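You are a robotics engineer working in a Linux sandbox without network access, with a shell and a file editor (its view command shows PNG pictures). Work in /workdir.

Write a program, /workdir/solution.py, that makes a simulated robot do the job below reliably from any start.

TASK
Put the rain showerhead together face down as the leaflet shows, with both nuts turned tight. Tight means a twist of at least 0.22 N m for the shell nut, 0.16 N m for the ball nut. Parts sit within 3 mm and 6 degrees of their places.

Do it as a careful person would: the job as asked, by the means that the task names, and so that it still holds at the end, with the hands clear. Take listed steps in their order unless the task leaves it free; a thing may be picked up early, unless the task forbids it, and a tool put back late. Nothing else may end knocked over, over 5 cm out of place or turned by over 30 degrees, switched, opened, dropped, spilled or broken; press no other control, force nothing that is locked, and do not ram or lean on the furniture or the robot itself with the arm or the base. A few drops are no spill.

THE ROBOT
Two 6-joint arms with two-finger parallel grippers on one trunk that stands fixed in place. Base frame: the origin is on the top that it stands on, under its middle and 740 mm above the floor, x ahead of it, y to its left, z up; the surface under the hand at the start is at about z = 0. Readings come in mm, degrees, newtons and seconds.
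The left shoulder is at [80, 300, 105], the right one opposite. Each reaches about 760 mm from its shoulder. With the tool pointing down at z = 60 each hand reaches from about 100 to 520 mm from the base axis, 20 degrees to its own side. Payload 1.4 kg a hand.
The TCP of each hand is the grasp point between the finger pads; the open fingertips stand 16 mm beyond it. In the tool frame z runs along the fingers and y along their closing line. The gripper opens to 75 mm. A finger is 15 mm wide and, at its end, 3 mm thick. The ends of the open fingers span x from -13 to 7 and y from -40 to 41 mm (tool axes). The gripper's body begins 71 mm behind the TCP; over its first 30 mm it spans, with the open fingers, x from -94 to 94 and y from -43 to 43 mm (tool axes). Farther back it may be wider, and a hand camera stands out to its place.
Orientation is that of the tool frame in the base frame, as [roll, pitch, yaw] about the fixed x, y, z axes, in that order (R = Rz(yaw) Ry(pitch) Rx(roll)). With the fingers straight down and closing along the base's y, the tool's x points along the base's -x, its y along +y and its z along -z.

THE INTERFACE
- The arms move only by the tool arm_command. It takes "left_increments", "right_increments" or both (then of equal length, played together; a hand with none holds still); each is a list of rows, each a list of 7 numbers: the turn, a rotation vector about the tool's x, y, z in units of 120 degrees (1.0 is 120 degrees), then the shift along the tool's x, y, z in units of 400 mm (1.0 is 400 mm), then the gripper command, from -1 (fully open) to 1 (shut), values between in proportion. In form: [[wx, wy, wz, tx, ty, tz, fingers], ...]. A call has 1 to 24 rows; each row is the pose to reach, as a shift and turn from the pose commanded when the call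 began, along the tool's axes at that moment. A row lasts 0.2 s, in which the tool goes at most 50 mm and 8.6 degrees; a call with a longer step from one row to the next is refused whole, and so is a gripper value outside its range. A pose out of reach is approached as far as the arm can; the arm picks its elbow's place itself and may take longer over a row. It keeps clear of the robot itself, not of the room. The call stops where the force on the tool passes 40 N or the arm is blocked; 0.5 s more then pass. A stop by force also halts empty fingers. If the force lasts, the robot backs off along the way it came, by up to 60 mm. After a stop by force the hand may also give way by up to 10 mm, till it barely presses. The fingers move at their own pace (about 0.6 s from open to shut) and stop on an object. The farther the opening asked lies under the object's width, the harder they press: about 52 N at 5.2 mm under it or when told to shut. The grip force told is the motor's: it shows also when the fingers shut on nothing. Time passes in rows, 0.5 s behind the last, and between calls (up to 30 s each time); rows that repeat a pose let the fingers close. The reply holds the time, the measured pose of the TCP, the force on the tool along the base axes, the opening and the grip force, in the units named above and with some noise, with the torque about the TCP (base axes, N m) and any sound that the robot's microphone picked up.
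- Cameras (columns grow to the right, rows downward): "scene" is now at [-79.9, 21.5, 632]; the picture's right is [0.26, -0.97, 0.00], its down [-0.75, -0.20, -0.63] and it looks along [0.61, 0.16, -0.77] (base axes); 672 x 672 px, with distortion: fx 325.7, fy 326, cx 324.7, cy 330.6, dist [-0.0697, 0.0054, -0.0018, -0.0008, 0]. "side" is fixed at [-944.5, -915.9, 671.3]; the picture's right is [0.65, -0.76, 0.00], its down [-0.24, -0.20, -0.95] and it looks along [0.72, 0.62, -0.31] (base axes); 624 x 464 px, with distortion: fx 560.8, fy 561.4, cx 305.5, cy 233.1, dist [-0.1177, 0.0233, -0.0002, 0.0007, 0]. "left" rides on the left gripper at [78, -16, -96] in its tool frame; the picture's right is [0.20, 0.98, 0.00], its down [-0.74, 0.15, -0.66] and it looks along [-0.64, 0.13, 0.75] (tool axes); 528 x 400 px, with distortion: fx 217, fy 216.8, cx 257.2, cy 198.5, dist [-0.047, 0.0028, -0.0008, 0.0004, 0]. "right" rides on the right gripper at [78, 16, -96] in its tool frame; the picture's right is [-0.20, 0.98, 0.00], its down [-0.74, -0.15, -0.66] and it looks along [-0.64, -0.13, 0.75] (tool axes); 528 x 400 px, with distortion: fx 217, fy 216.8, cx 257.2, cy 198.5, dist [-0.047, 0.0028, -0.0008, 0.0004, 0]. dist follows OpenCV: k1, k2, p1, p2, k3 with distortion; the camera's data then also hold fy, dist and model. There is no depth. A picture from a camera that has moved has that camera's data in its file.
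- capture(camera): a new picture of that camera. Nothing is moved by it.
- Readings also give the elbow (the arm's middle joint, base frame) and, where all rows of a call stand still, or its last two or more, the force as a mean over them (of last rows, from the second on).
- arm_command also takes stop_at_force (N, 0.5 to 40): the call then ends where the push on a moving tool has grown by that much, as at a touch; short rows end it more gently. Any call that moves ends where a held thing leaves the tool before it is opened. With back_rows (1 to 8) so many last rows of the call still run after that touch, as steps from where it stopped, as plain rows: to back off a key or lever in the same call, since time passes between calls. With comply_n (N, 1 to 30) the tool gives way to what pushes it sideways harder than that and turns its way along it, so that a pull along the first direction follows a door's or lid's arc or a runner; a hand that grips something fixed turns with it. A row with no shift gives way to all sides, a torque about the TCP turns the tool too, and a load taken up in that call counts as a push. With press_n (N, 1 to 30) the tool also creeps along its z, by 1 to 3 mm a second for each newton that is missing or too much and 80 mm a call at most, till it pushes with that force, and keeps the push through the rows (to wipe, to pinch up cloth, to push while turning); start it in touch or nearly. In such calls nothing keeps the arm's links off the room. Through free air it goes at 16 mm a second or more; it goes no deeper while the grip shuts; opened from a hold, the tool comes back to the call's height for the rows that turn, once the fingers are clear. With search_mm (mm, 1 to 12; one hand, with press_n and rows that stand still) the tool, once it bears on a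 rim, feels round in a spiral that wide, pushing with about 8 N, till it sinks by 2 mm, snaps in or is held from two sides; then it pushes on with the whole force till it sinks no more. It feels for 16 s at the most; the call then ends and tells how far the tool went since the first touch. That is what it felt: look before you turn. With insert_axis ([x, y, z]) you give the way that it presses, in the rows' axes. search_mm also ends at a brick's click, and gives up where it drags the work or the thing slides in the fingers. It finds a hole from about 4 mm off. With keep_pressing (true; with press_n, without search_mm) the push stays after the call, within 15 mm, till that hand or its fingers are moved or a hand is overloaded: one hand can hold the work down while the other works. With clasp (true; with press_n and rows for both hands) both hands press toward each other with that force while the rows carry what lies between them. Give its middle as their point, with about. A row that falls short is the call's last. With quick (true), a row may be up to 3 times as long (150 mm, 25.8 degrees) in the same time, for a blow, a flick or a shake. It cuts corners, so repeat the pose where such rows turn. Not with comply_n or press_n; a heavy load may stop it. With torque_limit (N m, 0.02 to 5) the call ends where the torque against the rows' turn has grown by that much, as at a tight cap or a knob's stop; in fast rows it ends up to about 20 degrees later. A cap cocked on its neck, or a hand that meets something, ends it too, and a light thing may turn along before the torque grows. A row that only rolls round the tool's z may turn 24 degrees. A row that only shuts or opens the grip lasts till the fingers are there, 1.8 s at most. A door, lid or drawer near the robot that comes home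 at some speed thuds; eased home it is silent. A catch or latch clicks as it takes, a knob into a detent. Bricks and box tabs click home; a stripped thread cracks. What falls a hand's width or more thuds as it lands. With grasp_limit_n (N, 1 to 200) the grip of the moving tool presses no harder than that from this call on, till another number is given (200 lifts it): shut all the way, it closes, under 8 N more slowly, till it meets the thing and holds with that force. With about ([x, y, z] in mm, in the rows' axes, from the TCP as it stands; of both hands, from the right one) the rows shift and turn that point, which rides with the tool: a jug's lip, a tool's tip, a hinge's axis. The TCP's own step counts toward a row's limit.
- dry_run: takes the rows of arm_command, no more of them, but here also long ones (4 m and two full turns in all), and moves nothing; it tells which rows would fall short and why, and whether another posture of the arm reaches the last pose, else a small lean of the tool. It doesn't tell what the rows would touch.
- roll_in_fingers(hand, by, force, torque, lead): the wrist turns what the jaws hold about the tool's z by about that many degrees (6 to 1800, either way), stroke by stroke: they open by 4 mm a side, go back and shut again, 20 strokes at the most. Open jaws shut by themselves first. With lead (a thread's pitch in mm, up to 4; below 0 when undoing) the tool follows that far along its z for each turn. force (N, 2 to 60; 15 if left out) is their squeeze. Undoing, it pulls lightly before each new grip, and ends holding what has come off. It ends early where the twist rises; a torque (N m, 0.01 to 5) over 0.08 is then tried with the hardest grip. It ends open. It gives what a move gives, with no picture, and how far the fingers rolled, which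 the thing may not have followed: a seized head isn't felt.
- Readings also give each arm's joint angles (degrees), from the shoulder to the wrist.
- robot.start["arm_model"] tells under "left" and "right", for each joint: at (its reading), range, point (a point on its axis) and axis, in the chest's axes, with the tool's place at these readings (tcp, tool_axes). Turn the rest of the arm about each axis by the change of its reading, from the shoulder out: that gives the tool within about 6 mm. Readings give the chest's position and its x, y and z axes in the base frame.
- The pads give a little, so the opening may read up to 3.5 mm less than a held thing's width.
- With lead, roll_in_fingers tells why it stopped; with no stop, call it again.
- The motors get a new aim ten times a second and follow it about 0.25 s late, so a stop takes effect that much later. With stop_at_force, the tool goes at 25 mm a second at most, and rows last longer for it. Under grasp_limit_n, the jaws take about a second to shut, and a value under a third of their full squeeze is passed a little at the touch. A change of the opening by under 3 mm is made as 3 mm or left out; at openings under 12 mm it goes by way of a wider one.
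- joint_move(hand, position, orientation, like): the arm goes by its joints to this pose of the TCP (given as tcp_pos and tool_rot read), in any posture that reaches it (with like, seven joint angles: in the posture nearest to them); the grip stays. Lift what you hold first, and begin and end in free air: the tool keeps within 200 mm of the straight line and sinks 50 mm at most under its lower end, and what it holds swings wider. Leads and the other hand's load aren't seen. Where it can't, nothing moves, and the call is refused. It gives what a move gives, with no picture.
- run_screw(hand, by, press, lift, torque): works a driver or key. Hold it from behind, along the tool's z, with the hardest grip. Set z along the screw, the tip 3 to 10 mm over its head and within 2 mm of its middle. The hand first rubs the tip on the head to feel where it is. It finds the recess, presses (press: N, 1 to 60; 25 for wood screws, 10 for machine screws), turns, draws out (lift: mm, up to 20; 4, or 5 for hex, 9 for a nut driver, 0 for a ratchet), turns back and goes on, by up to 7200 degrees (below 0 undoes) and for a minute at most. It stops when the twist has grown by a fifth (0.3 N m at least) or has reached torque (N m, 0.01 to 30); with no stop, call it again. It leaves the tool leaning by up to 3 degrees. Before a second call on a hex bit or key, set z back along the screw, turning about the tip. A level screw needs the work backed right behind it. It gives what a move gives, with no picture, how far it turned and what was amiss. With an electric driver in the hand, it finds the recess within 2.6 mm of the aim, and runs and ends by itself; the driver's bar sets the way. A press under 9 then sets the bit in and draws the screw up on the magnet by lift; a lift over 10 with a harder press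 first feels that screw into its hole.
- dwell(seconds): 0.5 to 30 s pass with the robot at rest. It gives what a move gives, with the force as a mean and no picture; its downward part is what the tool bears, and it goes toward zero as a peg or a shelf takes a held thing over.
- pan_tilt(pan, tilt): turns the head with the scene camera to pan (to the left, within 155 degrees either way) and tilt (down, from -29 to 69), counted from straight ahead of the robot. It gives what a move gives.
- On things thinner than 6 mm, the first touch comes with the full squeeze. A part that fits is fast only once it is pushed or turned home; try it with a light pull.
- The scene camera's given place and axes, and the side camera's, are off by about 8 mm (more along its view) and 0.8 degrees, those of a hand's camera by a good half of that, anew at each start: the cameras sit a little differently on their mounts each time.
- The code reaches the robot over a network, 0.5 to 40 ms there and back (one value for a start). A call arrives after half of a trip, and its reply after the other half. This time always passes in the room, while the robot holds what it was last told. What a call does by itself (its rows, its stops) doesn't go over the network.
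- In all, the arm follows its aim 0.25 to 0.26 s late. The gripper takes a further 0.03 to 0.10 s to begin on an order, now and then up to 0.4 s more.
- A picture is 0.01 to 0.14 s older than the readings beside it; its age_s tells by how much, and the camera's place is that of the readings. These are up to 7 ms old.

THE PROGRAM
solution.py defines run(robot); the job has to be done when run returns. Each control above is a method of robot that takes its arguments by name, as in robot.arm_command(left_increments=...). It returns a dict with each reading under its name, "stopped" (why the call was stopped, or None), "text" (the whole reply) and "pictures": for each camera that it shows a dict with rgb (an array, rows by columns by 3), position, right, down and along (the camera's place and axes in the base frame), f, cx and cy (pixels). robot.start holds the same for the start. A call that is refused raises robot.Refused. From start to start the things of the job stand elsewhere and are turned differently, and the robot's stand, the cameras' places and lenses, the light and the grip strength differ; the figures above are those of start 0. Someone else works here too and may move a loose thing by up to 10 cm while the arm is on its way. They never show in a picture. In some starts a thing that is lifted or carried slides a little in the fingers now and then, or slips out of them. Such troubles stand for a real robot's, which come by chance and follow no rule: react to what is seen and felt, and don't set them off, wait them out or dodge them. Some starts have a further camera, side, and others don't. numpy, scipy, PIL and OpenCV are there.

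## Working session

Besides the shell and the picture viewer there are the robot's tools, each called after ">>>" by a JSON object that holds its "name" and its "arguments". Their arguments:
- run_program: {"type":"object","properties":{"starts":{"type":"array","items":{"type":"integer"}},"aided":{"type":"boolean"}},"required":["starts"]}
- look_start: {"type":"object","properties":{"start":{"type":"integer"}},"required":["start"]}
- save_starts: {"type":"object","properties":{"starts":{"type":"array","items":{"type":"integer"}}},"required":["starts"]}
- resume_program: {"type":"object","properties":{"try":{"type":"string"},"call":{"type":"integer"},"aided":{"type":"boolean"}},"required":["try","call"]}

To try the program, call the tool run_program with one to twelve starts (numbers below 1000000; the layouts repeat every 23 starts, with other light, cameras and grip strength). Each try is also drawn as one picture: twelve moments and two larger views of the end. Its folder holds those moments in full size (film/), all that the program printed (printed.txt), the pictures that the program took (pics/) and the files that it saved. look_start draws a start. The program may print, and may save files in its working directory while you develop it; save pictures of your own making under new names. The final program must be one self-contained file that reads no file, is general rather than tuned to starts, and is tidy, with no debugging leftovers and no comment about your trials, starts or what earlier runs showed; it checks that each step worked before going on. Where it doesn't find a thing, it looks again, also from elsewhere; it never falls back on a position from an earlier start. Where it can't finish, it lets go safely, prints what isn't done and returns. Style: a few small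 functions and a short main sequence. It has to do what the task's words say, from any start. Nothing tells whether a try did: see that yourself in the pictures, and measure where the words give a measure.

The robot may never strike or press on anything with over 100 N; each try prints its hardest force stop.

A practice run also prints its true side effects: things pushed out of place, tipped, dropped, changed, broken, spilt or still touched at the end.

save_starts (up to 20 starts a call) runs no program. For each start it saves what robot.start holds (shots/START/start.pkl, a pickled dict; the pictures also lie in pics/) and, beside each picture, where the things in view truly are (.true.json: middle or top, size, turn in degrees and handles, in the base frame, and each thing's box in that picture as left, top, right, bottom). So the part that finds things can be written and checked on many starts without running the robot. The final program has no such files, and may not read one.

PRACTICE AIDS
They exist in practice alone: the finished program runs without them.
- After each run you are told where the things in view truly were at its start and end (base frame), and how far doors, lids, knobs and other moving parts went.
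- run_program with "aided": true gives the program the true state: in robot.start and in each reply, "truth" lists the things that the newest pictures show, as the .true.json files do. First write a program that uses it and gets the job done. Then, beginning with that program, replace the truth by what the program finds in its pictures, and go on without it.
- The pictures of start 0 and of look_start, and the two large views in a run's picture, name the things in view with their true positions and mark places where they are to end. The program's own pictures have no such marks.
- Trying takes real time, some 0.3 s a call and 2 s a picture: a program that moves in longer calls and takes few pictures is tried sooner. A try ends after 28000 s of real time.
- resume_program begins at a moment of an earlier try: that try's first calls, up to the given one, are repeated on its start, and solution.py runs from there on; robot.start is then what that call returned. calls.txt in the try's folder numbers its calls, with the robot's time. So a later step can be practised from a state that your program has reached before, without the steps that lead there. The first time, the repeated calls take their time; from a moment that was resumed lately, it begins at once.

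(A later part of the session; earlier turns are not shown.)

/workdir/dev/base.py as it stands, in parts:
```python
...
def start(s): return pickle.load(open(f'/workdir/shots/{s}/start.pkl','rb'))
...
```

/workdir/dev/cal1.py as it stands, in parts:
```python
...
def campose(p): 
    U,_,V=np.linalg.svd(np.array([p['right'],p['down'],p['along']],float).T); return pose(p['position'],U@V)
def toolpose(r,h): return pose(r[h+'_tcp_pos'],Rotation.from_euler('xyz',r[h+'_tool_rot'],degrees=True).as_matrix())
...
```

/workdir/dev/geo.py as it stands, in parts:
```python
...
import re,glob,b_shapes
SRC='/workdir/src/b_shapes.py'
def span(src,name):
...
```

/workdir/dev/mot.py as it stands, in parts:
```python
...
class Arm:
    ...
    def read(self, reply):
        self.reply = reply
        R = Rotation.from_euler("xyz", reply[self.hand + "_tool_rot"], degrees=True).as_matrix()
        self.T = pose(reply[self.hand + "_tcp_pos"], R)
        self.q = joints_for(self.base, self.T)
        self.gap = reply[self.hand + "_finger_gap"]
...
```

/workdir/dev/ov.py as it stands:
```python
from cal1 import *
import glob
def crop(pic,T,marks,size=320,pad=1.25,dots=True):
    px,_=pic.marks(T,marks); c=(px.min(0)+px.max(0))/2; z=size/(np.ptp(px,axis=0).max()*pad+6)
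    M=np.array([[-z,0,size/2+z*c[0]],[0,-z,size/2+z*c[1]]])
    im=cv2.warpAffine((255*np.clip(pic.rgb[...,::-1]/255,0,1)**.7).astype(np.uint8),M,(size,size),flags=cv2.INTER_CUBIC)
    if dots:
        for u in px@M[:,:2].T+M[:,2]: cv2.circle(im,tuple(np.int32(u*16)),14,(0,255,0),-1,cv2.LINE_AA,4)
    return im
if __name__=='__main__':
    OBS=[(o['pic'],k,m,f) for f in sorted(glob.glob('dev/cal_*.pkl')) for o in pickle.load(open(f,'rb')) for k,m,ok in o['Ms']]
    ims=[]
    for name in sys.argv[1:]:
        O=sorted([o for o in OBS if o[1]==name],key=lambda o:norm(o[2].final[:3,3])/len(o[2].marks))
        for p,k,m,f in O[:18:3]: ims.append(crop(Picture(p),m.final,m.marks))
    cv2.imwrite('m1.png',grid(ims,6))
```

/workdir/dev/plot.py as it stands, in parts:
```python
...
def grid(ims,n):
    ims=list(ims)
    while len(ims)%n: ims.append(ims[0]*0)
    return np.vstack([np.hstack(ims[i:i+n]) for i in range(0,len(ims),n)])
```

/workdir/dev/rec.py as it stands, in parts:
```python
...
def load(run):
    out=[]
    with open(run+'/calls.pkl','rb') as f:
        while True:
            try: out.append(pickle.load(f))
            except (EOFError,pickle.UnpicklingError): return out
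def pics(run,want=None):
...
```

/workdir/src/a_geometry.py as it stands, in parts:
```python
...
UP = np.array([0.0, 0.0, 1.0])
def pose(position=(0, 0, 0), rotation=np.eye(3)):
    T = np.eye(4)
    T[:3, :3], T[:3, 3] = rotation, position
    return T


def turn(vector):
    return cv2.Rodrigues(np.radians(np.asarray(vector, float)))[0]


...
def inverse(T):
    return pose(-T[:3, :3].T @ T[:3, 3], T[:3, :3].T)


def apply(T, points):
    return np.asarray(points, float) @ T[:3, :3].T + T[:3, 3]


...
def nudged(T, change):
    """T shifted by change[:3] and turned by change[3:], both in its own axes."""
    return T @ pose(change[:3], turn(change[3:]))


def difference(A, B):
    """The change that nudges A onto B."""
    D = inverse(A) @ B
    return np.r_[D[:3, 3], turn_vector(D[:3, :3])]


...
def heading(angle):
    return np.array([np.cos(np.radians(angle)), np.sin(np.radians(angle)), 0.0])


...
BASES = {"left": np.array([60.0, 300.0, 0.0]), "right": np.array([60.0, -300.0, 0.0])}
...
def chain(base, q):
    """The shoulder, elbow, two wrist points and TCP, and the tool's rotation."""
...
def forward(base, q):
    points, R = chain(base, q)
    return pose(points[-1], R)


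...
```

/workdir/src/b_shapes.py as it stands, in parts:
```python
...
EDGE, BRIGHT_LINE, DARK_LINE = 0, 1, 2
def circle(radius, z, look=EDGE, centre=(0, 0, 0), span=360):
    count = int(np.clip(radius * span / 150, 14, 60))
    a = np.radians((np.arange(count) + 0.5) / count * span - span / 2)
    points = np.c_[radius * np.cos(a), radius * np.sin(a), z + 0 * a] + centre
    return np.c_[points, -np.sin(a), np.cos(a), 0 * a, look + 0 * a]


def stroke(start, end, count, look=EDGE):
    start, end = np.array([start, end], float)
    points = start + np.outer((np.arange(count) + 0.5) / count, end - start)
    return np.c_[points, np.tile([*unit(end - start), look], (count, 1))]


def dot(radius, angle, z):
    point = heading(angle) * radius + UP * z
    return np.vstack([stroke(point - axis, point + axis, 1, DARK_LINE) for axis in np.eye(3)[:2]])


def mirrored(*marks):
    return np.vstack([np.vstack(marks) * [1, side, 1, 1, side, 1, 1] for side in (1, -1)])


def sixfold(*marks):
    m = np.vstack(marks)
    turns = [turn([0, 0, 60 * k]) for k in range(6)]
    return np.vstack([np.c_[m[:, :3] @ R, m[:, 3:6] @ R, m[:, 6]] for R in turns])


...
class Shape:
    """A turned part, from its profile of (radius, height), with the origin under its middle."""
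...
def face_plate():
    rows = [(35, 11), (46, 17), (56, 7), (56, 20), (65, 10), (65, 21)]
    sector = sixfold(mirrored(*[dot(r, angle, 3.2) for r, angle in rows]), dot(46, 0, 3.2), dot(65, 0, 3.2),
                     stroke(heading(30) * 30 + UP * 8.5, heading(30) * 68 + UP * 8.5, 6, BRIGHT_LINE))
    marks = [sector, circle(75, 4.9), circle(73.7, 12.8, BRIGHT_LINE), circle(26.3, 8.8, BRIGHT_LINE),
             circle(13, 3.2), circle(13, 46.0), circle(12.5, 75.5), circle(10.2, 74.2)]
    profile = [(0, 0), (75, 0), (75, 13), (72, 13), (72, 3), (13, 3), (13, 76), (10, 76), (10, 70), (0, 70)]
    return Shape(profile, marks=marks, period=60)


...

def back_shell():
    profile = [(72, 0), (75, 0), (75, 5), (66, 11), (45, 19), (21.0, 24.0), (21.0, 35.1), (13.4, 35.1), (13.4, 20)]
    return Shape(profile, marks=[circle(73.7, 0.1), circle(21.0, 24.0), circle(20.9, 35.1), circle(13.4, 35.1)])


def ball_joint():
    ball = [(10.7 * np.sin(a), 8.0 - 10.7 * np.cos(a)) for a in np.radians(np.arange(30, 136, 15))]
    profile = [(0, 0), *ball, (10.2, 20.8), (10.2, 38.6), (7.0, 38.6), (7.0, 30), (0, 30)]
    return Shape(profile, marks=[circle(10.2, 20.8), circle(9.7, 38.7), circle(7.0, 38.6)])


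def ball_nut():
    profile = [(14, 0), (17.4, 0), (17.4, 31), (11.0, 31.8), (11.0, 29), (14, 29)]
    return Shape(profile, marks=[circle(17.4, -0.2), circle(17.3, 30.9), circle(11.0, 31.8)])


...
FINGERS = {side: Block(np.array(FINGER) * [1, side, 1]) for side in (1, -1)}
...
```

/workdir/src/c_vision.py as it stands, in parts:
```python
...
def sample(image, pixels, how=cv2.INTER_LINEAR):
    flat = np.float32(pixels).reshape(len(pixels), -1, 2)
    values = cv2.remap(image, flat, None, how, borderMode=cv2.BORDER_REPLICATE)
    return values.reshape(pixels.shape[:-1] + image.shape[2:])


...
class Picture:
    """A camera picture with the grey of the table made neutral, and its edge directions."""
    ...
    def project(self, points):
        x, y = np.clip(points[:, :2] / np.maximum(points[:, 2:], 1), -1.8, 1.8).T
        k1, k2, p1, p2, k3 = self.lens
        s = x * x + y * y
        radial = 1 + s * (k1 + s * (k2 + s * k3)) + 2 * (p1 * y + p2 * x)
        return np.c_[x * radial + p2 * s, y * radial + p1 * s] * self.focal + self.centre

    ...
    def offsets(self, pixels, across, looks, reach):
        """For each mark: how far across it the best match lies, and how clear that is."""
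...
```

View /workdir/m1.png

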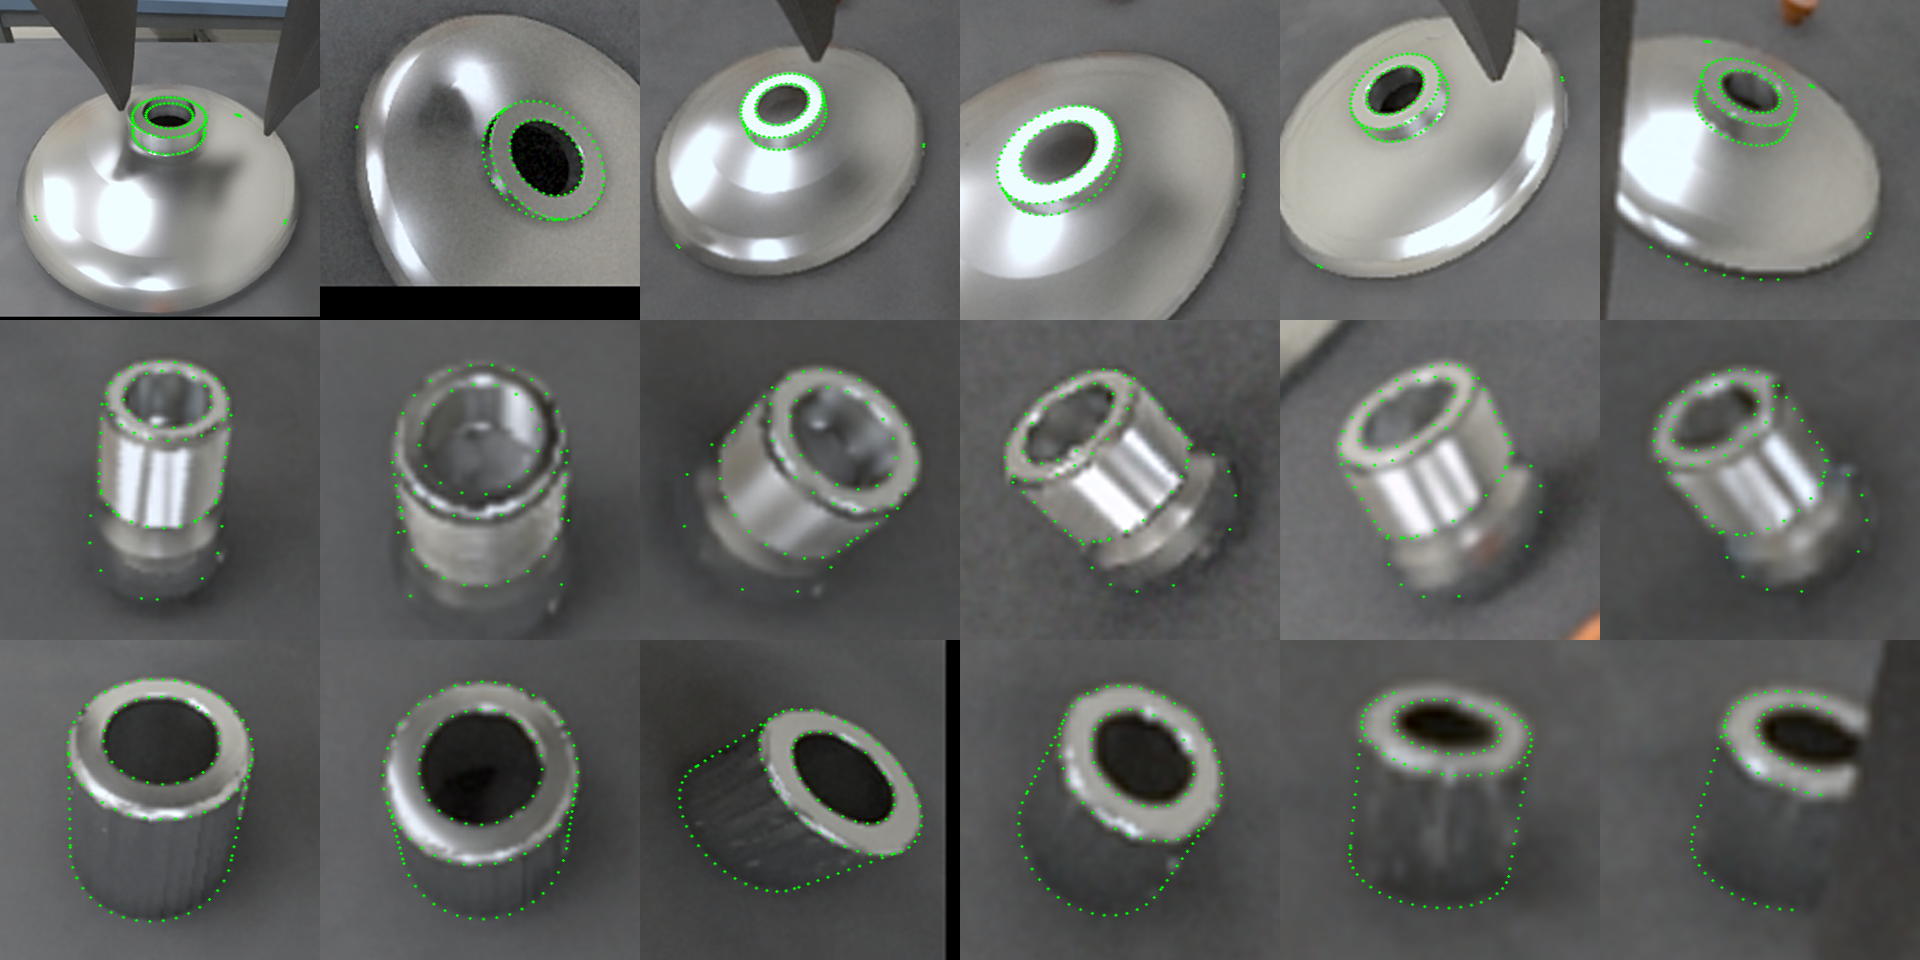

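```bash
cd /workdir; python - <<'E'
import re
s=open('src/b_shapes.py').read()
a=s.index("def back_shell("); b=s.index("def ball_nut")
s=s[:a]+'''def back_shell():
    profile = [(72, 0), (75, 0), (75, 4.0), (70, 10.0), (21.0, 24.0), (21.0, 35.0), (13.5, 35.0), (13.5, 20)]
    return Shape(profile, marks=[circle(75, 4.0), circle(21.0, 24.0), circle(21.0, 35.0), circle(13.5, 35.0)])


def ball_joint():
    ball = [(25 * np.sin(a) / 2, 11 - 25 * np.cos(a) / 2) for a in np.radians(np.arange(30, 136, 15))]
    profile = [(0, 0), *ball, (10.3, 20.8), (10.3, 38), (7.0, 38.6), (7.0, 30), (0, 30)]
    return Shape(profile, marks=[circle(10.3, 20.8), circle(9.7, 38.6), circle(7.0, 38.6)])


'''+s[b:]
s=re.sub(r'circle\(75, \d\.\d\), circle\(73','circle(73',s)
s=re.sub(r'circle\(10\.\d, 74\.\d\)','circle(10.1, 75.6)',s)
open('src/b_shapes.py','w').write(s)
E
for i in 1 2; do (python dev/cal1.py 0 1 3 5 & python dev/cal1.py 8 10 22; wait) >/tmp/o; python dev/geo.py w "back shell" plate; done; cat /tmp/o
cat > dev/cal2.py <<'E'
from cal1 import *
from scipy.optimize import least_squares
def loads(q):
    "horizontal levers of link middles about each joint axis -> gravity torque per unit mass (3 masses)"
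    P,R=chain(np.zeros(3),np.r_[0,q[1:]]); hand=P[3]+R@[10,0,70]
    M=[((P[0]+P[1])/2,1.3),((P[1]+P[2])/2,1.0),(P[2]/2+P[3]/2,.6),(hand,.9)]
    ax=[None,[0,1,0],[0,1,0],[0,1,0],turn([0,q[1:4].sum(),0])[:,0],R[:,2]]; at=[None,P[0],P[1],P[2],P[3],P[3]]; first=[0,0,1,2,3,3]
    return np.array([0]+[sum(np.cross(c-at[j],[0,0,-9.81e-3*m])@ax[j] for c,m in M[first[j]:]) for j in range(1,6)])
def side(hist):
    s=np.zeros(6)
    for a,b in zip(hist,hist[1:]): s=np.clip(s+(b-a)/.3,-1,1)
    return s
BL=dict(off=(6,4),shift=(3,30),mount=(6,np.array([5,5,5,.6,.6,.6])),sag=(6,1),tilt=(2,3),back=(6,1),scale=(6,.05),sgn=(6,1),link=(6,5))
def fit(O,use,M0):
    h=O[0]['h']; idx={}; n=0
    for k in use: idx[k]=slice(n,n+BL[k][0]); n+=BL[k][0]
    sig=np.concatenate([np.ones(BL[k][0])*BL[k][1] for k in use])
    g=lambda x,k:x[idx[k]] if k in idx else np.zeros(BL[k][0])
    Wt=[np.linalg.cholesky(np.linalg.inv(o['S']+np.diag([.1]*3+[.03]*3)**2)).T for o in O]
    Ld=[loads(o['q']) for o in O]; Sd=[side(o['hist']) for o in O]
    def err(x):
        E=[]
        for o,l,s in zip(O,Ld,Sd):
            T=pose(BASES[h]+g(x,'shift'),turn(np.r_[g(x,'tilt'),0]))@forward(np.zeros(3),o['q']+g(x,'off')+g(x,'sag')*l+g(x,'back')*s+g(x,'scale')*(o['q']-[0,20,90,60,0,0])+g(x,'sgn')*np.tanh(l/.05))
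            E.append(difference(T@nudged(M0,g(x,'mount')),o['C']))
        return np.array(E)
    r=least_squares(lambda x:np.r_[np.einsum('nij,nj->ni',Wt,err(x)).ravel(),x/sig],np.zeros(n),x_scale=sig,max_nfev=6)
    return {k:r.x[idx[k]] for k in use},err(r.x),2*r.cost/len(O)/6
if __name__=='__main__':
  for use in sys.argv[1:]:
    print('==',use); use=['off','shift','mount']+[k for k in use.split(',') if k]
    for s in (1,3,5,8,22):
        D=pickle.load(open(f'dev/cal_{s}.pkl','rb')); st=load(f'runs/009_start{s}')[0]['data']
        for h in BASES:
            O=[o for o in D if o['h']==h]; M0=inverse(toolpose(st,h))@campose(st['pictures'][h])
            x,E,c=fit(O,use,M0); print(s,h[0],f'{c:.2f}',np.sqrt((E**2).mean(0)),*[f'{k}{x[k]}' for k in (use[3:] or use[:2])])
E
python dev/cal2.py "" sag back
```

```text
face plate 50 0.77->0.80 3.2>3.16 8.5>8.43 73.7>73.64 12.8>12.78 26.3>26.32 8.8>8.72 46.0>45.98 12.5>12.51 75.5>75.47 10.1>10.18 75.6>74.20(±0.2) dz -0.0
back shell 15 0.70->0.77 4.0>2.95(±0.2) 10.0>10.77(±0.8) 21.0>21.03 24.0>23.13 35.0>34.30 13.5>13.54 dz -0.0
face plate 50 0.78->0.80 3.2>3.08 8.4>8.35 73.6>73.64 12.8>12.71 26.3>26.32 8.7>8.64 46.0>45.88 12.5>12.51 75.5>75.39 10.2>10.23 74.2>74.03 dz -0.0
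back shell 15 0.74->0.78 2.9>1.91(±0.2) 10.8>10.69(±0.7) 21.0>21.07 23.1>22.45 34.3>33.72 13.5>13.57 dz -0.01
8 55 0.17725647579539905 [-0.3  -0.14  1.16  0.52 -1.03  0.61  5.04 -2.76  4.32] [-0.12  0.38  0.18  2.8   0.14 -3.12  9.24 -0.32 -0.03]
   faplat 0.67/0.79 jering 0.67/0.78 nopad 0.75/0.84 spdisc 0.85/0.87 stseal 0.85/0.89 bashel 0.78/0.81 shnut 0.81/0.86 fllimi 0.78/0.88 baseat 0.82/0.87 bajoin 0.48/0.60 instra 0.69/0.80
10 27 0.13189288421913428 [ 0.66  0.3  -0.51  1.48  1.35 -0.17  0.63  0.44 -0.63] [0. 0. 0. 0. 0. 0. 0. 0. 0.]
   faplat 0.65/0.76 jering 0.69/0.72 nopad 0.64/0.74 spdisc 0.85/0.87 stseal 0.78/0.82 bashel 0.63/0.69 shnut 0.75/0.79 baseat 0.59/0.65 bajoin 0.43/0.53 instra 0.57/0.66
22 56 0.14080395017351424 [-0.74  0.44 -0.04  4.24 -1.97 -2.89 14.7   0.87 -3.23] [-0.02  0.06  0.14 -0.69 -0.64 -5.95 -3.29  1.81  0.12]
   faplat 0.76/0.84 jering 0.71/0.81 nopad 0.78/0.86 spdisc 0.87/0.91 stseal 0.90/0.91 bashel 0.72/0.81 shnut 0.89/0.91 fllimi 0.84/0.93 baseat 0.91/0.96 bajoin 0.59/0.67 instra 0.71/0.83
0 51 0.10222204058778052 [ 0.3   0.83 -4.9   8.68  2.49 -0.76 16.92  0.77 -7.5 ] [-0.11  0.64 -1.39  1.44 -1.82 -1.28 -0.85 -4.77  7.57]
   faplat 0.52/0.81 jering 0.79/0.88 nopad 0.76/0.87 spdisc 0.54/0.90 stseal 0.87/0.92 bashel 0.68/0.79 shnut 0.80/0.87 fllimi 0.71/0.87 baseat 0.87/0.97 bajoin 0.64/0.76 banut 0.70/0.82 instra 0.88/0.92
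1 56 0.1370899166379656 [-0.06  0.42 -0.12  2.06 -0.58  0.98  6.59 -1.75 -3.07] [  0.23  -0.02   0.65  -3.14   0.84  -1.14 -14.02  -0.52   4.27]
   faplat 0.77/0.86 jering 0.82/0.87 nopad 0.77/0.87 spdisc 0.86/0.91 stseal 0.89/0.91 bashel 0.83/0.86 shnut 0.91/0.93 fllimi 0.89/0.90 baseat 0.83/0.91 bajoin 0.55/0.64 instra 0.84/0.88
3 55 0.12418134429238059 [ 0.75 -0.14 -1.44  1.32  2.3   2.08 -0.66  0.01 -9.1 ] [ 0.43 -0.02  0.73  1.25  1.58  4.76  6.29 -2.22  1.2 ]
   faplat 0.54/0.67 jering 0.55/0.60 nopad 0.69/0.79 spdisc 0.81/0.87 stseal 0.71/0.75 bashel 0.62/0.67 shnut 0.73/0.78 fllimi 0.67/0.74 baseat 0.60/0.86 bajoin 0.34/0.47 instra 0.49/0.59
5 56 0.15889525839260646 [-0.13 -0.19  0.68 -1.93  0.22 -2.35 -6.57  1.42  2.79] [  0.16   0.38  -0.18  -3.     1.26   0.53 -14.84   2.    -1.68]
   faplat 0.78/0.87 jering 0.78/0.86 nopad 0.80/0.90 spdisc 0.86/0.92 stseal 0.88/0.91 bashel 0.71/0.78 shnut 0.88/0.92 fllimi 0.87/0.91 baseat 0.87/0.93 bajoin 0.52/0.69 banut 0.84/0.86 instra 0.81/0.89
== 
1 l 22.62 [1.35 1.31 1.48 0.26 0.28 0.3 ] off[-0.14  0.21  0.23  2.02 -0.44  1.  ] shift[ 9.54 -1.63 -5.02]
1 r 29.00 [0.94 0.96 0.96 0.28 0.28 0.3 ] off[ 0.08  0.12  0.49 -3.1   0.67 -1.35] shift[-11.72   1.8   -4.12]
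3 l 10.57 [0.65 0.77 0.78 0.22 0.19 0.18] off[ 0.54 -0.23 -1.04  1.04  2.19  1.86] shift[ 0.58  0.77 -9.58]
3 r 13.10 [0.98 1.05 0.68 0.18 0.25 0.22] off[0.52 0.39 0.25 1.48 1.59 4.83] shift[ 7.73 -1.55 -5.34]
5 l 15.64 [0.83 1.38 0.85 0.26 0.22 0.26] off[-0.4   0.02 -0.03 -1.34  0.05 -2.57] shift[-4.5   1.75 -6.14]
5 r 24.73 [0.92 0.79 0.92 0.26 0.2  0.19] off[ 0.13  0.72 -1.1  -2.35  1.2   0.5 ] shift[-14.23   2.16  -7.33]
8 l 14.56 [0.64 1.38 0.77 0.28 0.16 0.24] off[-0.27 -0.11  0.33  1.43 -1.02  0.7 ] shift[ 7.49 -2.98 -5.84]
8 r 18.92 [0.82 0.86 0.56 0.19 0.18 0.21] off[ 0.03  0.78 -0.24  2.91  0.23 -3.32] shift[11.22 -0.03 -5.51]
22 l 31.90 [1.8  2.52 1.55 0.56 0.25 0.41] off[-1.09  0.61 -0.96  5.28 -2.1  -3.28] shift[ 18.9    1.26 -12.2 ]
22 r 13.07 [0.63 0.7  0.66 0.15 0.2  0.19] off[-0.27  0.24  0.32 -1.01 -0.77 -6.29] shift[-3.33  2.89 -2.23]
== sag
1 l 20.44 [1.31 1.28 1.43 0.23 0.24 0.29] sag[-0.    0.01 -0.47  0.64  2.15  3.89]
1 r 26.19 [0.71 1.02 1.   0.31 0.25 0.27] sag[-0.    0.05  0.02  0.8   0.42  3.47]
3 l 9.23 [0.79 0.85 0.8  0.2  0.21 0.19] sag[ 0.    0.06 -0.04  0.22  0.56 -1.5 ]
3 r 11.43 [0.71 1.06 0.59 0.15 0.19 0.18] sag[ 0.    0.04  0.15  0.18  1.92 -2.09]
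5 l 14.46 [0.82 1.25 0.85 0.23 0.21 0.27] sag[-0.    0.06  0.03  0.42  2.03 -0.09]
5 r 20.72 [0.82 0.85 0.88 0.22 0.16 0.15] sag[-0.    0.09  0.21  0.36  0.5   2.41]
8 l 12.31 [0.52 1.5  0.73 0.27 0.15 0.21] sag[-0.    0.08  0.09  0.53  1.59  1.13]
8 r 14.60 [0.62 0.81 0.6  0.15 0.13 0.17] sag[-0.    0.08  0.18  0.29  0.79  2.81]
22 l 31.16 [1.49 2.4  1.53 0.52 0.21 0.41] sag[-0.    0.04  0.19  0.2   0.06  1.34]
22 r 11.42 [0.55 0.61 0.68 0.17 0.17 0.16] sag[0.   0.04 0.02 0.46 0.69 2.33]
== back
1 l 15.17 [1.18 1.17 1.33 0.26 0.22 0.22] back[-0.13 -0.09 -0.08 -0.1  -0.12 -0.2 ]
1 r 15.26 [0.64 0.82 0.73 0.23 0.16 0.22] back[-0.14  0.11  0.18 -0.07 -0.14 -0.15]
3 l 8.14 [0.7  0.84 0.79 0.23 0.16 0.19] back[-0.08  0.01 -0.07 -0.05 -0.08 -0.05]
3 r 9.23 [0.85 1.01 0.56 0.14 0.19 0.23] back[-0.05 -0.12 -0.13 -0.04 -0.13 -0.08]
5 l 10.33 [0.73 1.26 0.73 0.24 0.15 0.25] back[-0.13  0.05 -0.02 -0.05 -0.11 -0.06]
5 r 18.02 [0.71 0.76 0.79 0.24 0.17 0.18] back[-0.12 -0.03 -0.06 -0.03 -0.07 -0.12]
8 l 9.21 [0.5  1.32 0.76 0.25 0.1  0.22] back[-0.14 -0.01 -0.03 -0.04 -0.11 -0.08]
8 r 16.71 [0.76 0.79 0.62 0.17 0.15 0.21] back[-0.03  0.06  0.08 -0.01 -0.07 -0.05]
22 l 28.75 [1.82 2.37 1.51 0.55 0.25 0.38] back[-0.1  -0.07 -0.01 -0.02 -0.05 -0.1 ]
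22 r 8.68 [0.48 0.58 0.62 0.13 0.14 0.15] back[-0.1  -0.    0.01 -0.09 -0.05 -0.12]
```

```bash
cd /workdir; python - <<'E'
import re
s=open('src/b_shapes.py').read()
a=s.index("def back_shell("); b=s.index("def ball_joint")
s=s[:a]+'''def back_shell():
    profile = [(72, 0), (74.6, 0), (74.6, 4), (70, 11), (21, 24), (21, 35), (13.5, 35), (13.5, 20)]
    return Shape(profile, marks=[circle(74.6, 4), circle(21, 24), circle(21, 35), circle(13.5, 35)])


'''+s[b:]
a=s.index("    sector = sixfold"); b=s.index("    profile = [(0, 0), (75, 0)")
s=s[:a]+'''    sector = sixfold(mirrored(*[dot(r, angle, 3.3) for r, angle in rows]), dot(46, 0, 3.3), dot(65, 0, 3.3),
                     stroke(heading(30) * 30 + UP * 8.6, heading(30) * 68 + UP * 8.6, 6, BRIGHT_LINE))
    marks = [sector, circle(73.7, 12.9, BRIGHT_LINE), circle(26.3, 8.9, BRIGHT_LINE),
             circle(13, 3.3), circle(13, 46.1), circle(12.5, 75.6), circle(10.1, 75.5)]
'''+s[b:]
open('src/b_shapes.py','w').write(s)
E
(python dev/cal1.py 0 1 3 5 & python dev/cal1.py 8 10 22; wait) >/tmp/o
(python dev/cal2.py sag,back,scale | sed 's/sag\[[^]]*\] back\[[^]]*\]//' >/tmp/a & python dev/cal2.py sag,back,tilt sag,back,sgn | sed 's/sag\[[^]]*\] back\[[^]]*\]//'; wait; cat /tmp/a)
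```

```text
== sag,back,tilt
1 l 3.85 [0.77 0.78 0.74 0.2  0.16 0.19]  tilt[ 0.38 -0.72]
1 r 3.93 [0.43 0.51 0.28 0.1  0.1  0.09]  tilt[ 0.15 -1.33]
3 l 2.54 [0.51 0.65 0.39 0.14 0.08 0.1 ]  tilt[ 0.17 -0.76]
3 r 5.26 [0.49 0.72 0.42 0.1  0.15 0.11]  tilt[ 0.04 -0.62]
5 l 1.91 [0.47 0.47 0.24 0.11 0.1  0.06]  tilt[ 0.17 -0.64]
5 r 2.73 [0.28 0.34 0.35 0.07 0.07 0.07]  tilt[-0.06 -1.1 ]
8 l 2.69 [0.41 0.44 0.47 0.08 0.11 0.14]  tilt[ 0.32 -0.6 ]
8 r 7.33 [0.61 0.51 0.51 0.09 0.08 0.11]  tilt[ 0.31 -1.02]
22 l 4.14 [1.25 0.64 0.74 0.12 0.18 0.1 ]  tilt[ 0.1  -1.35]
22 r 3.36 [0.33 0.53 0.38 0.07 0.09 0.09]  tilt[-0.03 -0.93]
== sag,back,sgn
1 l 14.14 [1.12 1.18 1.31 0.24 0.21 0.21]  sgn[ 0.   -0.    0.14 -0.02  0.07  0.06]
1 r 13.25 [0.62 0.93 0.79 0.27 0.16 0.19]  sgn[ 0.   -0.05  0.03  0.06  0.15  0.06]
3 l 7.61 [0.77 0.98 0.78 0.24 0.15 0.19]  sgn[ 0.   -0.04 -0.02  0.01  0.04 -0.15]
3 r 7.77 [0.57 1.05 0.46 0.14 0.15 0.18]  sgn[-0.   -0.03  0.04  0.11  0.12 -0.08]
5 l 9.04 [0.81 1.16 0.71 0.21 0.17 0.24]  sgn[ 0.   -0.03 -0.01  0.05 -0.14  0.  ]
5 r 14.46 [0.54 0.78 0.75 0.2  0.12 0.15]  sgn[ 0.   -0.01 -0.13  0.13  0.06  0.04]
8 l 7.58 [0.43 1.31 0.72 0.23 0.1  0.2 ]  sgn[-0.   -0.04 -0.02  0.1   0.12 -0.  ]
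8 r 12.85 [0.6  0.78 0.58 0.13 0.12 0.18]  sgn[ 0.   -0.04 -0.    0.03  0.02  0.2 ]
22 l 25.48 [1.34 2.13 1.34 0.49 0.22 0.34]  sgn[ 0.    0.   -0.08  0.19  0.15 -0.13]
22 r 8.05 [0.38 0.58 0.65 0.14 0.13 0.13]  sgn[ 0.   -0.02 -0.    0.02  0.08  0.  ]
== sag,back,scale
1 l 13.41 [1.12 1.17 1.27 0.24 0.2  0.2 ]  scale[ 0.    0.09 -0.01  0.01  0.03  0.  ]
1 r 12.95 [0.68 0.91 0.77 0.26 0.15 0.18]  scale[ 0.   -0.03 -0.   -0.01  0.    0.  ]
3 l 7.29 [0.79 1.01 0.77 0.25 0.14 0.18]  scale[ 0.    0.04  0.   -0.01 -0.01  0.  ]
3 r 7.83 [0.57 1.03 0.5  0.14 0.16 0.17]  scale[ 0.   -0.01  0.   -0.01  0.   -0.  ]
5 l 8.70 [0.84 1.19 0.7  0.22 0.19 0.21]  scale[ 0.   -0.06 -0.    0.01 -0.01 -0.  ]
5 r 13.04 [0.58 0.7  0.68 0.2  0.14 0.12]  scale[ 0.   -0.12 -0.   -0.   -0.01  0.  ]
8 l 7.26 [0.45 1.27 0.78 0.25 0.13 0.16]  scale[ 0.    0.01 -0.    0.01  0.01  0.  ]
8 r 12.56 [0.56 0.81 0.54 0.14 0.13 0.16]  scale[ 0.   -0.02 -0.   -0.01  0.    0.  ]
22 l 25.56 [1.28 2.05 1.34 0.48 0.23 0.3 ]  scale[ 0.   -0.   -0.    0.01  0.04  0.  ]
22 r 7.61 [0.37 0.58 0.64 0.14 0.13 0.11]  scale[ 0.   -0.04  0.    0.   -0.01 -0.  ]
```

```bash
cd /workdir; (python dev/cal2.py tilt,sag,back,scale | sed 's/tilt\[[^]]*\] sag\[[^]]*\] back\[[^]]*\]//' >/tmp/a & python dev/cal2.py tilt,sag,back,sgn | sed 's/tilt\[[^]]*\]//'; wait; cat /tmp/a)
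```

```text
== tilt,sag,back,sgn
1 l 3.71 [0.78 0.79 0.76 0.2  0.17 0.2 ]  sag[-0.    0.04  0.16  0.2   1.18 -0.24] back[-0.12 -0.07 -0.01 -0.07 -0.08 -0.18] sgn[ 0.    0.01 -0.02  0.11  0.07  0.03]
1 r 3.71 [0.42 0.51 0.28 0.11 0.11 0.08]  sag[-0.    0.02 -0.08  0.5   0.45 -0.31] back[-0.14  0.03  0.06 -0.11 -0.12 -0.19] sgn[0.   0.04 0.04 0.1  0.07 0.11]
3 l 2.51 [0.51 0.64 0.38 0.14 0.09 0.1 ]  sag[ 0.    0.04  0.02  0.13  0.36 -0.4 ] back[-0.08 -0.04 -0.02 -0.03 -0.07 -0.08] sgn[-0.    0.01 -0.02  0.03  0.03  0.03]
3 r 5.15 [0.49 0.72 0.42 0.1  0.15 0.1 ]  sag[ 0.    0.04 -0.09  0.32  0.81 -0.35] back[-0.04 -0.08 -0.03 -0.05 -0.13 -0.08] sgn[-0.    0.    0.07  0.06  0.07 -0.  ]
5 l 1.89 [0.47 0.47 0.24 0.11 0.1  0.06]  sag[ 0.    0.03  0.08  0.3   1.41 -0.05] back[-0.13  0.   -0.   -0.04 -0.1  -0.05] sgn[-0.   -0.   -0.    0.01 -0.03  0.1 ]
5 r 2.49 [0.3  0.33 0.32 0.07 0.06 0.07]  sag[ 0.    0.03  0.03  0.2   1.26 -0.14] back[-0.12 -0.04 -0.05 -0.03 -0.09 -0.08] sgn[ 0.    0.04 -0.01  0.1  -0.08  0.03]
8 l 2.64 [0.41 0.44 0.47 0.08 0.11 0.14]  sag[ 0.    0.04  0.11  0.31  0.53 -0.04] back[-0.15 -0.05 -0.02 -0.03 -0.11 -0.06] sgn[-0.    0.   -0.02  0.05 -0.01  0.  ]
8 r 7.10 [0.62 0.51 0.51 0.09 0.08 0.11]  sag[ 0.    0.04 -0.05  0.41 -1.46 -0.3 ] back[-0.03 -0.04  0.02 -0.03 -0.1  -0.02] sgn[-0.    0.03  0.02  0.12  0.18  0.19]
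22 l 3.75 [1.24 0.61 0.71 0.11 0.19 0.1 ]  sag[0.   0.03 0.14 0.22 1.05 0.19] back[-0.1  -0.07 -0.02 -0.05 -0.03 -0.09] sgn[ 0.    0.06 -0.03  0.15  0.04  0.04]
22 r 3.14 [0.33 0.54 0.37 0.07 0.09 0.08]  sag[-0.    0.04  0.01  0.24  0.21  0.09] back[-0.08 -0.02  0.01 -0.05 -0.06 -0.09] sgn[0.   0.03 0.01 0.1  0.09 0.05]
== tilt,sag,back,scale
1 l 3.70 [0.81 0.79 0.72 0.2  0.16 0.19]  scale[ 0.    0.04 -0.    0.01  0.01 -0.  ]
1 r 3.79 [0.4  0.5  0.29 0.1  0.1  0.09]  scale[-0.   -0.02  0.    0.    0.01  0.  ]
3 l 2.44 [0.5  0.62 0.38 0.13 0.08 0.1 ]  scale[ 0.    0.02 -0.   -0.01 -0.01  0.  ]
3 r 4.83 [0.46 0.67 0.42 0.1  0.14 0.09]  scale[ 0.   -0.03  0.   -0.   -0.01 -0.  ]
5 l 1.75 [0.46 0.46 0.22 0.11 0.1  0.06]  scale[ 0.   -0.01 -0.   -0.   -0.01 -0.  ]
5 r 2.39 [0.24 0.31 0.33 0.07 0.06 0.07]  scale[ 0.   -0.04  0.   -0.   -0.01  0.  ]
8 l 2.31 [0.47 0.41 0.5  0.08 0.13 0.12]  scale[0.   0.01 0.   0.   0.   0.  ]
8 r 7.09 [0.57 0.51 0.5  0.08 0.09 0.11]  scale[ 0.   -0.01 -0.   -0.01  0.01 -0.  ]
22 l 3.80 [1.03 0.57 0.66 0.12 0.14 0.09]  scale[ 0.   -0.02  0.    0.   -0.02  0.  ]
22 r 3.25 [0.33 0.53 0.38 0.07 0.09 0.08]  scale[ 0.   -0.01  0.    0.   -0.01 -0.  ]
```

```bash
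cd /workdir
cat > dev/cal3.py <<'E'
from cal2 import *
ims=[]; out=[]
for s in (1,3,5,8,22):
    D=pickle.load(open(f'dev/cal_{s}.pkl','rb')); st=load(f'runs/009_start{s}')[0]['data']; P=pics(f'runs/009_start{s}',lambda n,t,c:t=='grip')
    for h in BASES:
        O=[o for o in D if o['h']==h]; M0=inverse(toolpose(st,h))@campose(st['pictures'][h])
        x,E,c=fit(O,['off','shift','mount','tilt','sag','back'],M0); M=nudged(M0,x['mount']); print(s,h,x['mount'],x['off'],x['shift'])
        G=[p for p in P if p['tag']=='grip' and p['cam']==h]; out.append((s,h,M,[(g['pic'],g['read'][h+'_finger_gap']) for g in G]))
        g=G[1]; pic=Picture(g['pic']); gap=g['read'][h+'_finger_gap']; z=3
        im=cv2.resize(g['pic']['rgb'][140:250,200:330,::-1],None,fx=z,fy=z,interpolation=cv2.INTER_CUBIC); im=(255*(im/255.)**.6).astype(np.uint8)
        for sd in (1,-1):
            U=pic.project(apply(inverse(M),FINGERS[sd].corners+[0,sd*gap/2,0])).reshape(4,4,2); U=np.int32(((U-[200,140]+.5)*z-.5)*16)
            cv2.polylines(im,list(U.transpose(1,0,2).copy())+[U[0,[0,1,3,2,0]]],False,(0,255,0),1,cv2.LINE_AA,4)
        ims.append(im)
pickle.dump(out,open('dev/grips.pkl','wb')); cv2.imwrite('m1.png',grid(ims[::2]+ims[1::2],5))
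E
python dev/cal3.py
```

```text
1 left [2.52 3.9  2.46 0.19 0.53 0.38] [ 0.2   0.12 -0.44  1.93  0.05  1.25] [ 9.83 -1.35 -0.33]
1 right [-0.83  1.18 -8.02 -0.26 -0.28 -0.26] [ 0.08  0.68  0.68 -2.83 -0.03 -1.02] [-8.53 -0.31 -1.09]
3 left [ 1.88 -4.18  8.41  0.25 -0.09 -0.1 ] [ 0.76  0.19 -0.39  0.32  2.62  2.04] [ 1.3   1.41 -4.52]
3 right [ 5.04  1.29 -1.85  0.33 -0.04 -0.1 ] [0.51 0.02 1.38 1.1  1.2  4.89] [ 9.3  -2.33 -0.82]
5 left [ 0.89 -1.85 -0.21  0.01 -0.19 -0.27] [ 0.02 -0.04 -0.08 -1.57  0.57 -2.27] [-4.15  1.98 -0.06]
5 right [-0.53  2.54 11.16  0.21 -0.04  0.04] [ 0.07  0.74 -0.17 -2.96  0.51  0.69] [-10.98   0.67  -1.06]
8 left [-5.76  1.91 -0.93  0.06  0.11  0.35] [-0.15  0.   -0.22  1.35 -0.66  0.73] [ 7.6  -1.79 -0.97]
8 right [ 2.29 -0.94 -8.35  0.04  0.43  0.17] [ 0.02  0.61  0.4   2.9  -0.33 -3.16] [15.06  0.18 -3.18]
22 left [-2.08  0.52  1.42 -0.11  0.28  0.23] [-0.64  1.01 -0.61  4.22 -1.33 -3.05] [19.22  2.25 -2.16]
22 right [-1.32 -1.19 -3.71 -0.09 -0.28 -0.39] [-0.37  0.39  0.1  -0.71 -1.3  -6.22] [-0.9   1.87 -0.71]
```

View /workdir/m1.png

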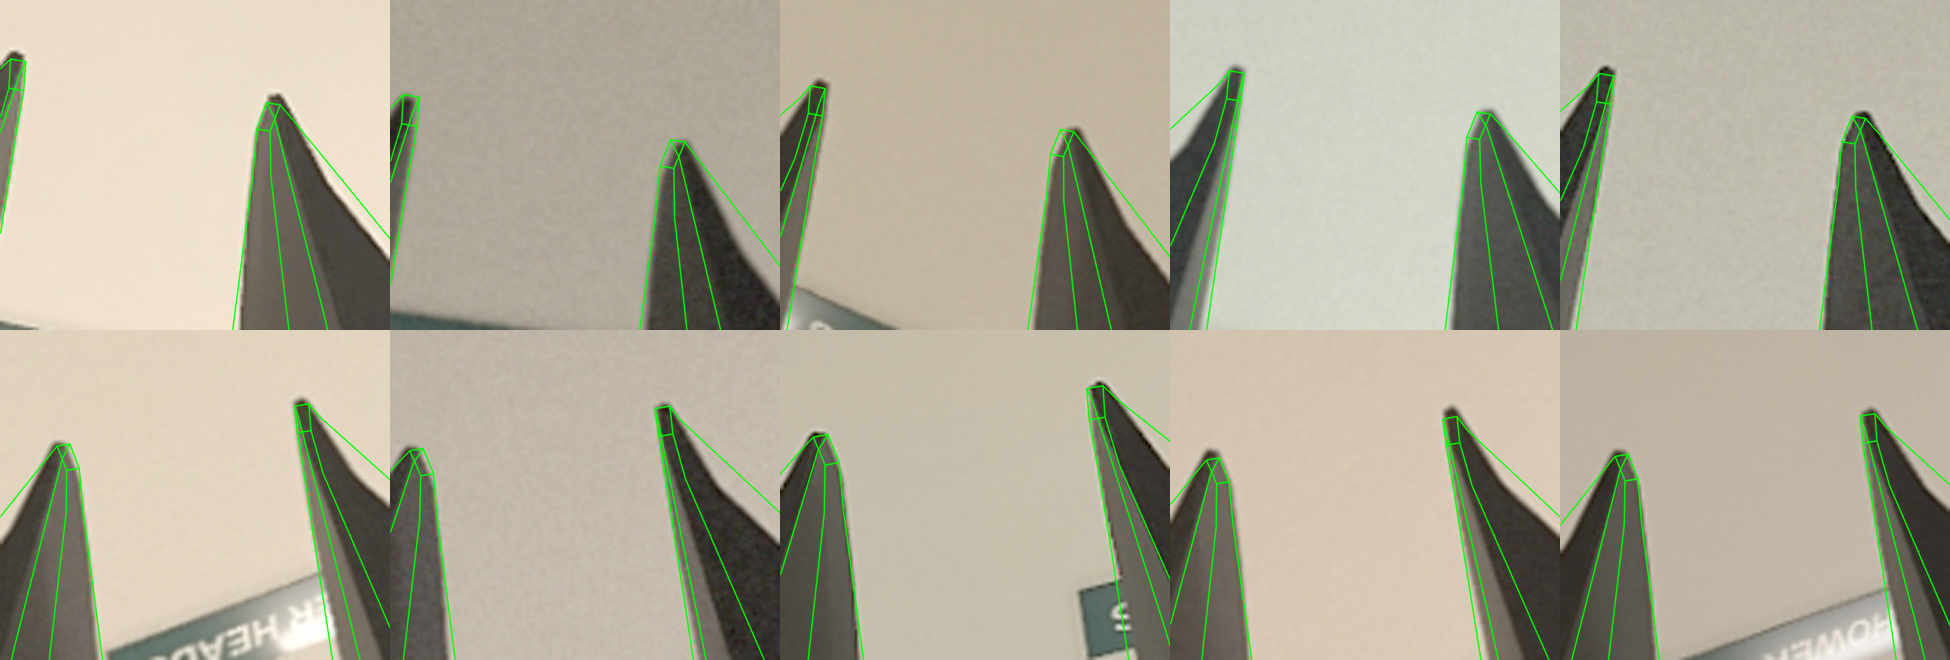

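```bash
cd /workdir; cat > dev/cal4.py <<'E'
from cal1 import *
from ov import crop
G=pickle.load(open('dev/grips.pkl','rb'))
def marks(x,gap):
    tip,knee,top,b1,b2=x[0:3],x[3:6],x[6:9],np.array([x[9],0,6]),np.array([x[10],0,-20])
    m=np.vstack([stroke(tip+(knee-tip)*.1,knee,8),stroke(knee,top,6),stroke(b1,b2,8),stroke([tip[0],.7,x[11]],[tip[0],1.7,x[11]],3)])
    m[:,1]+=gap/2+x[12]; return mirrored(m)
x0=np.array([5,2.2,15, 7,6,-13, 7.5,14,-30, -11,-33,16,0.]); x=x0.copy(); sig=np.array([2,2,.01, 3,3,3, 3,3,.01, 5,8,.3,.5]); Ms=[g[2] for g in G]; n=len(x)
P=[[(Picture(p),gap) for p,gap in g[3][:3]] for g in G]
for reach in (4,4,4,3,3,2,2,1.5,1.5,1.5):
    A=np.diag(1/sig**2); g=(x0-x)/sig**2; rs=[]; ag=[]
    for i,pp in enumerate(P):
        N=np.zeros((6+n,6+n)); t=np.zeros(6+n); T=inverse(Ms[i])
        for pic,gap in pp:
            M=marks(x,gap); px,ac=pic.marks(T,M); off,cl=pic.offsets(px,ac,M[:,6],reach)
            pull=np.einsum('amk,mk->ma',[pic.project(apply(T,M[:,:3]+e))-px for e in np.eye(3)*.1],ac)*10
            J=np.c_[pull,np.radians(np.cross(M[:,:3],pull)),np.array([((marks(x+d*1e-3,gap)-M)[:,:3]*pull).sum(1)*1e3 for d in np.eye(n)]).T]
            w=cl/(1+(off/(.33*reach))**2); W=J.T*w/.3**2; N+=W@J; t+=W@off; ag.append(np.median(np.abs(off)))
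        pr=np.diag(1/np.array([.8]*3+[.2]*3)**2); N[:6,:6]+=pr; t[:6]+=pr@difference(T,inverse(G[i][2]))
        K=np.linalg.inv(N[:6,:6]); A+=N[6:,6:]-N[6:,:6]@K@N[:6,6:]; g+=t[6:]-N[6:,:6]@K@t[:6]; rs.append((K,t[:6],N[:6,6:]))
    dx=np.linalg.solve(A,g); x+=dx
    Ms=[inverse(nudged(inverse(M),K@(t-B@dx))) for M,(K,t,B) in zip(Ms,rs)]
print(x,np.mean(ag))
for M,g in zip(Ms,G): print(g[:2],difference(inverse(g[2]),inverse(M)))
cv2.imwrite('m1.png',grid([crop(P[i][k][0],inverse(Ms[i]),marks(x,P[i][k][1]),600,1.05)[100:500] for i,k in ((0,2),(1,2),(4,1))],3))
E
python dev/cal4.py
```

```text
[  5.74   2.38  15.     6.14   6.94 -12.01   6.36  14.26 -30.   -16.52 -33.63  15.64   0.62] 0.06979988512644672
(1, 'left') [ 0.21 -0.07  0.68  0.03  0.05 -0.55]
(1, 'right') [-0.17 -0.34 -0.07  0.22 -0.02 -0.49]
(3, 'left') [-0.29  0.06 -1.97 -0.09 -0.06 -0.32]
(3, 'right') [ 0.15 -0.08 -1.23  0.14  0.01  0.39]
(5, 'left') [-0.01  0.89 -0.17 -0.07  0.07  0.66]
(5, 'right') [-0.1   0.26 -0.74  0.11  0.03  0.13]
(8, 'left') [-0.13  0.33 -0.44 -0.12 -0.03  0.18]
(8, 'right') [ 0.18  0.19  1.23  0.15 -0.06 -0.01]
(22, 'left') [-0.06  0.31  0.64  0.02  0.03  0.32]
(22, 'right') [ 0.04  0.2  -0.23  0.12 -0.    0.11]
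```

View /workdir/m1.png

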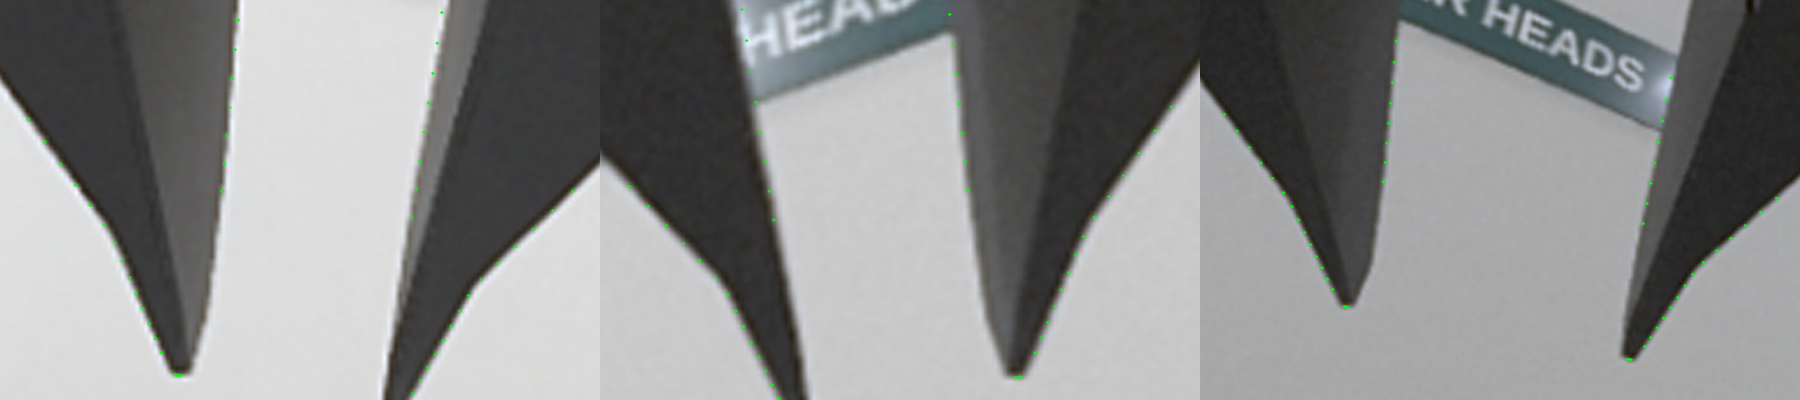

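```bash
cd /workdir; python - <<'E'
import sys; sys.path[:0]=['dev','src']
from cal1 import *
import base
ims=[]
for s in (2,7,10,12,14,18,19,21):
    p=base.start(s)['pictures']['scene']; pic=Picture(p); C=campose(p)
    X,Y=np.mgrid[900:-150:-3,800:-800:-3]; P=np.c_[X.ravel(),Y.ravel(),0*X.ravel()]
    im=sample(pic.rgb,pic.project(apply(inverse(C),P)).reshape(*X.shape,2)).clip(0,255).astype(np.uint8)[...,::-1].copy()
    f=lambda x,y:(int((800-y)/3),int((900-x)/3))
    for b in BASES.values(): cv2.circle(im,f(*b[:2]),15,(0,255,0),1); cv2.circle(im,f(*b[:2]),110,(0,255,0),1)
    cv2.circle(im,f(225,0),25,(0,255,255),1); cv2.drawMarker(im,f(0,0),(0,0,255),0,10); cv2.putText(im,str(s),(5,20),0,.7,(0,0,255),2); ims.append(im[:,20:500])
cv2.imwrite('m1.png',grid(ims,4))
E
```

```text
(no output)
```

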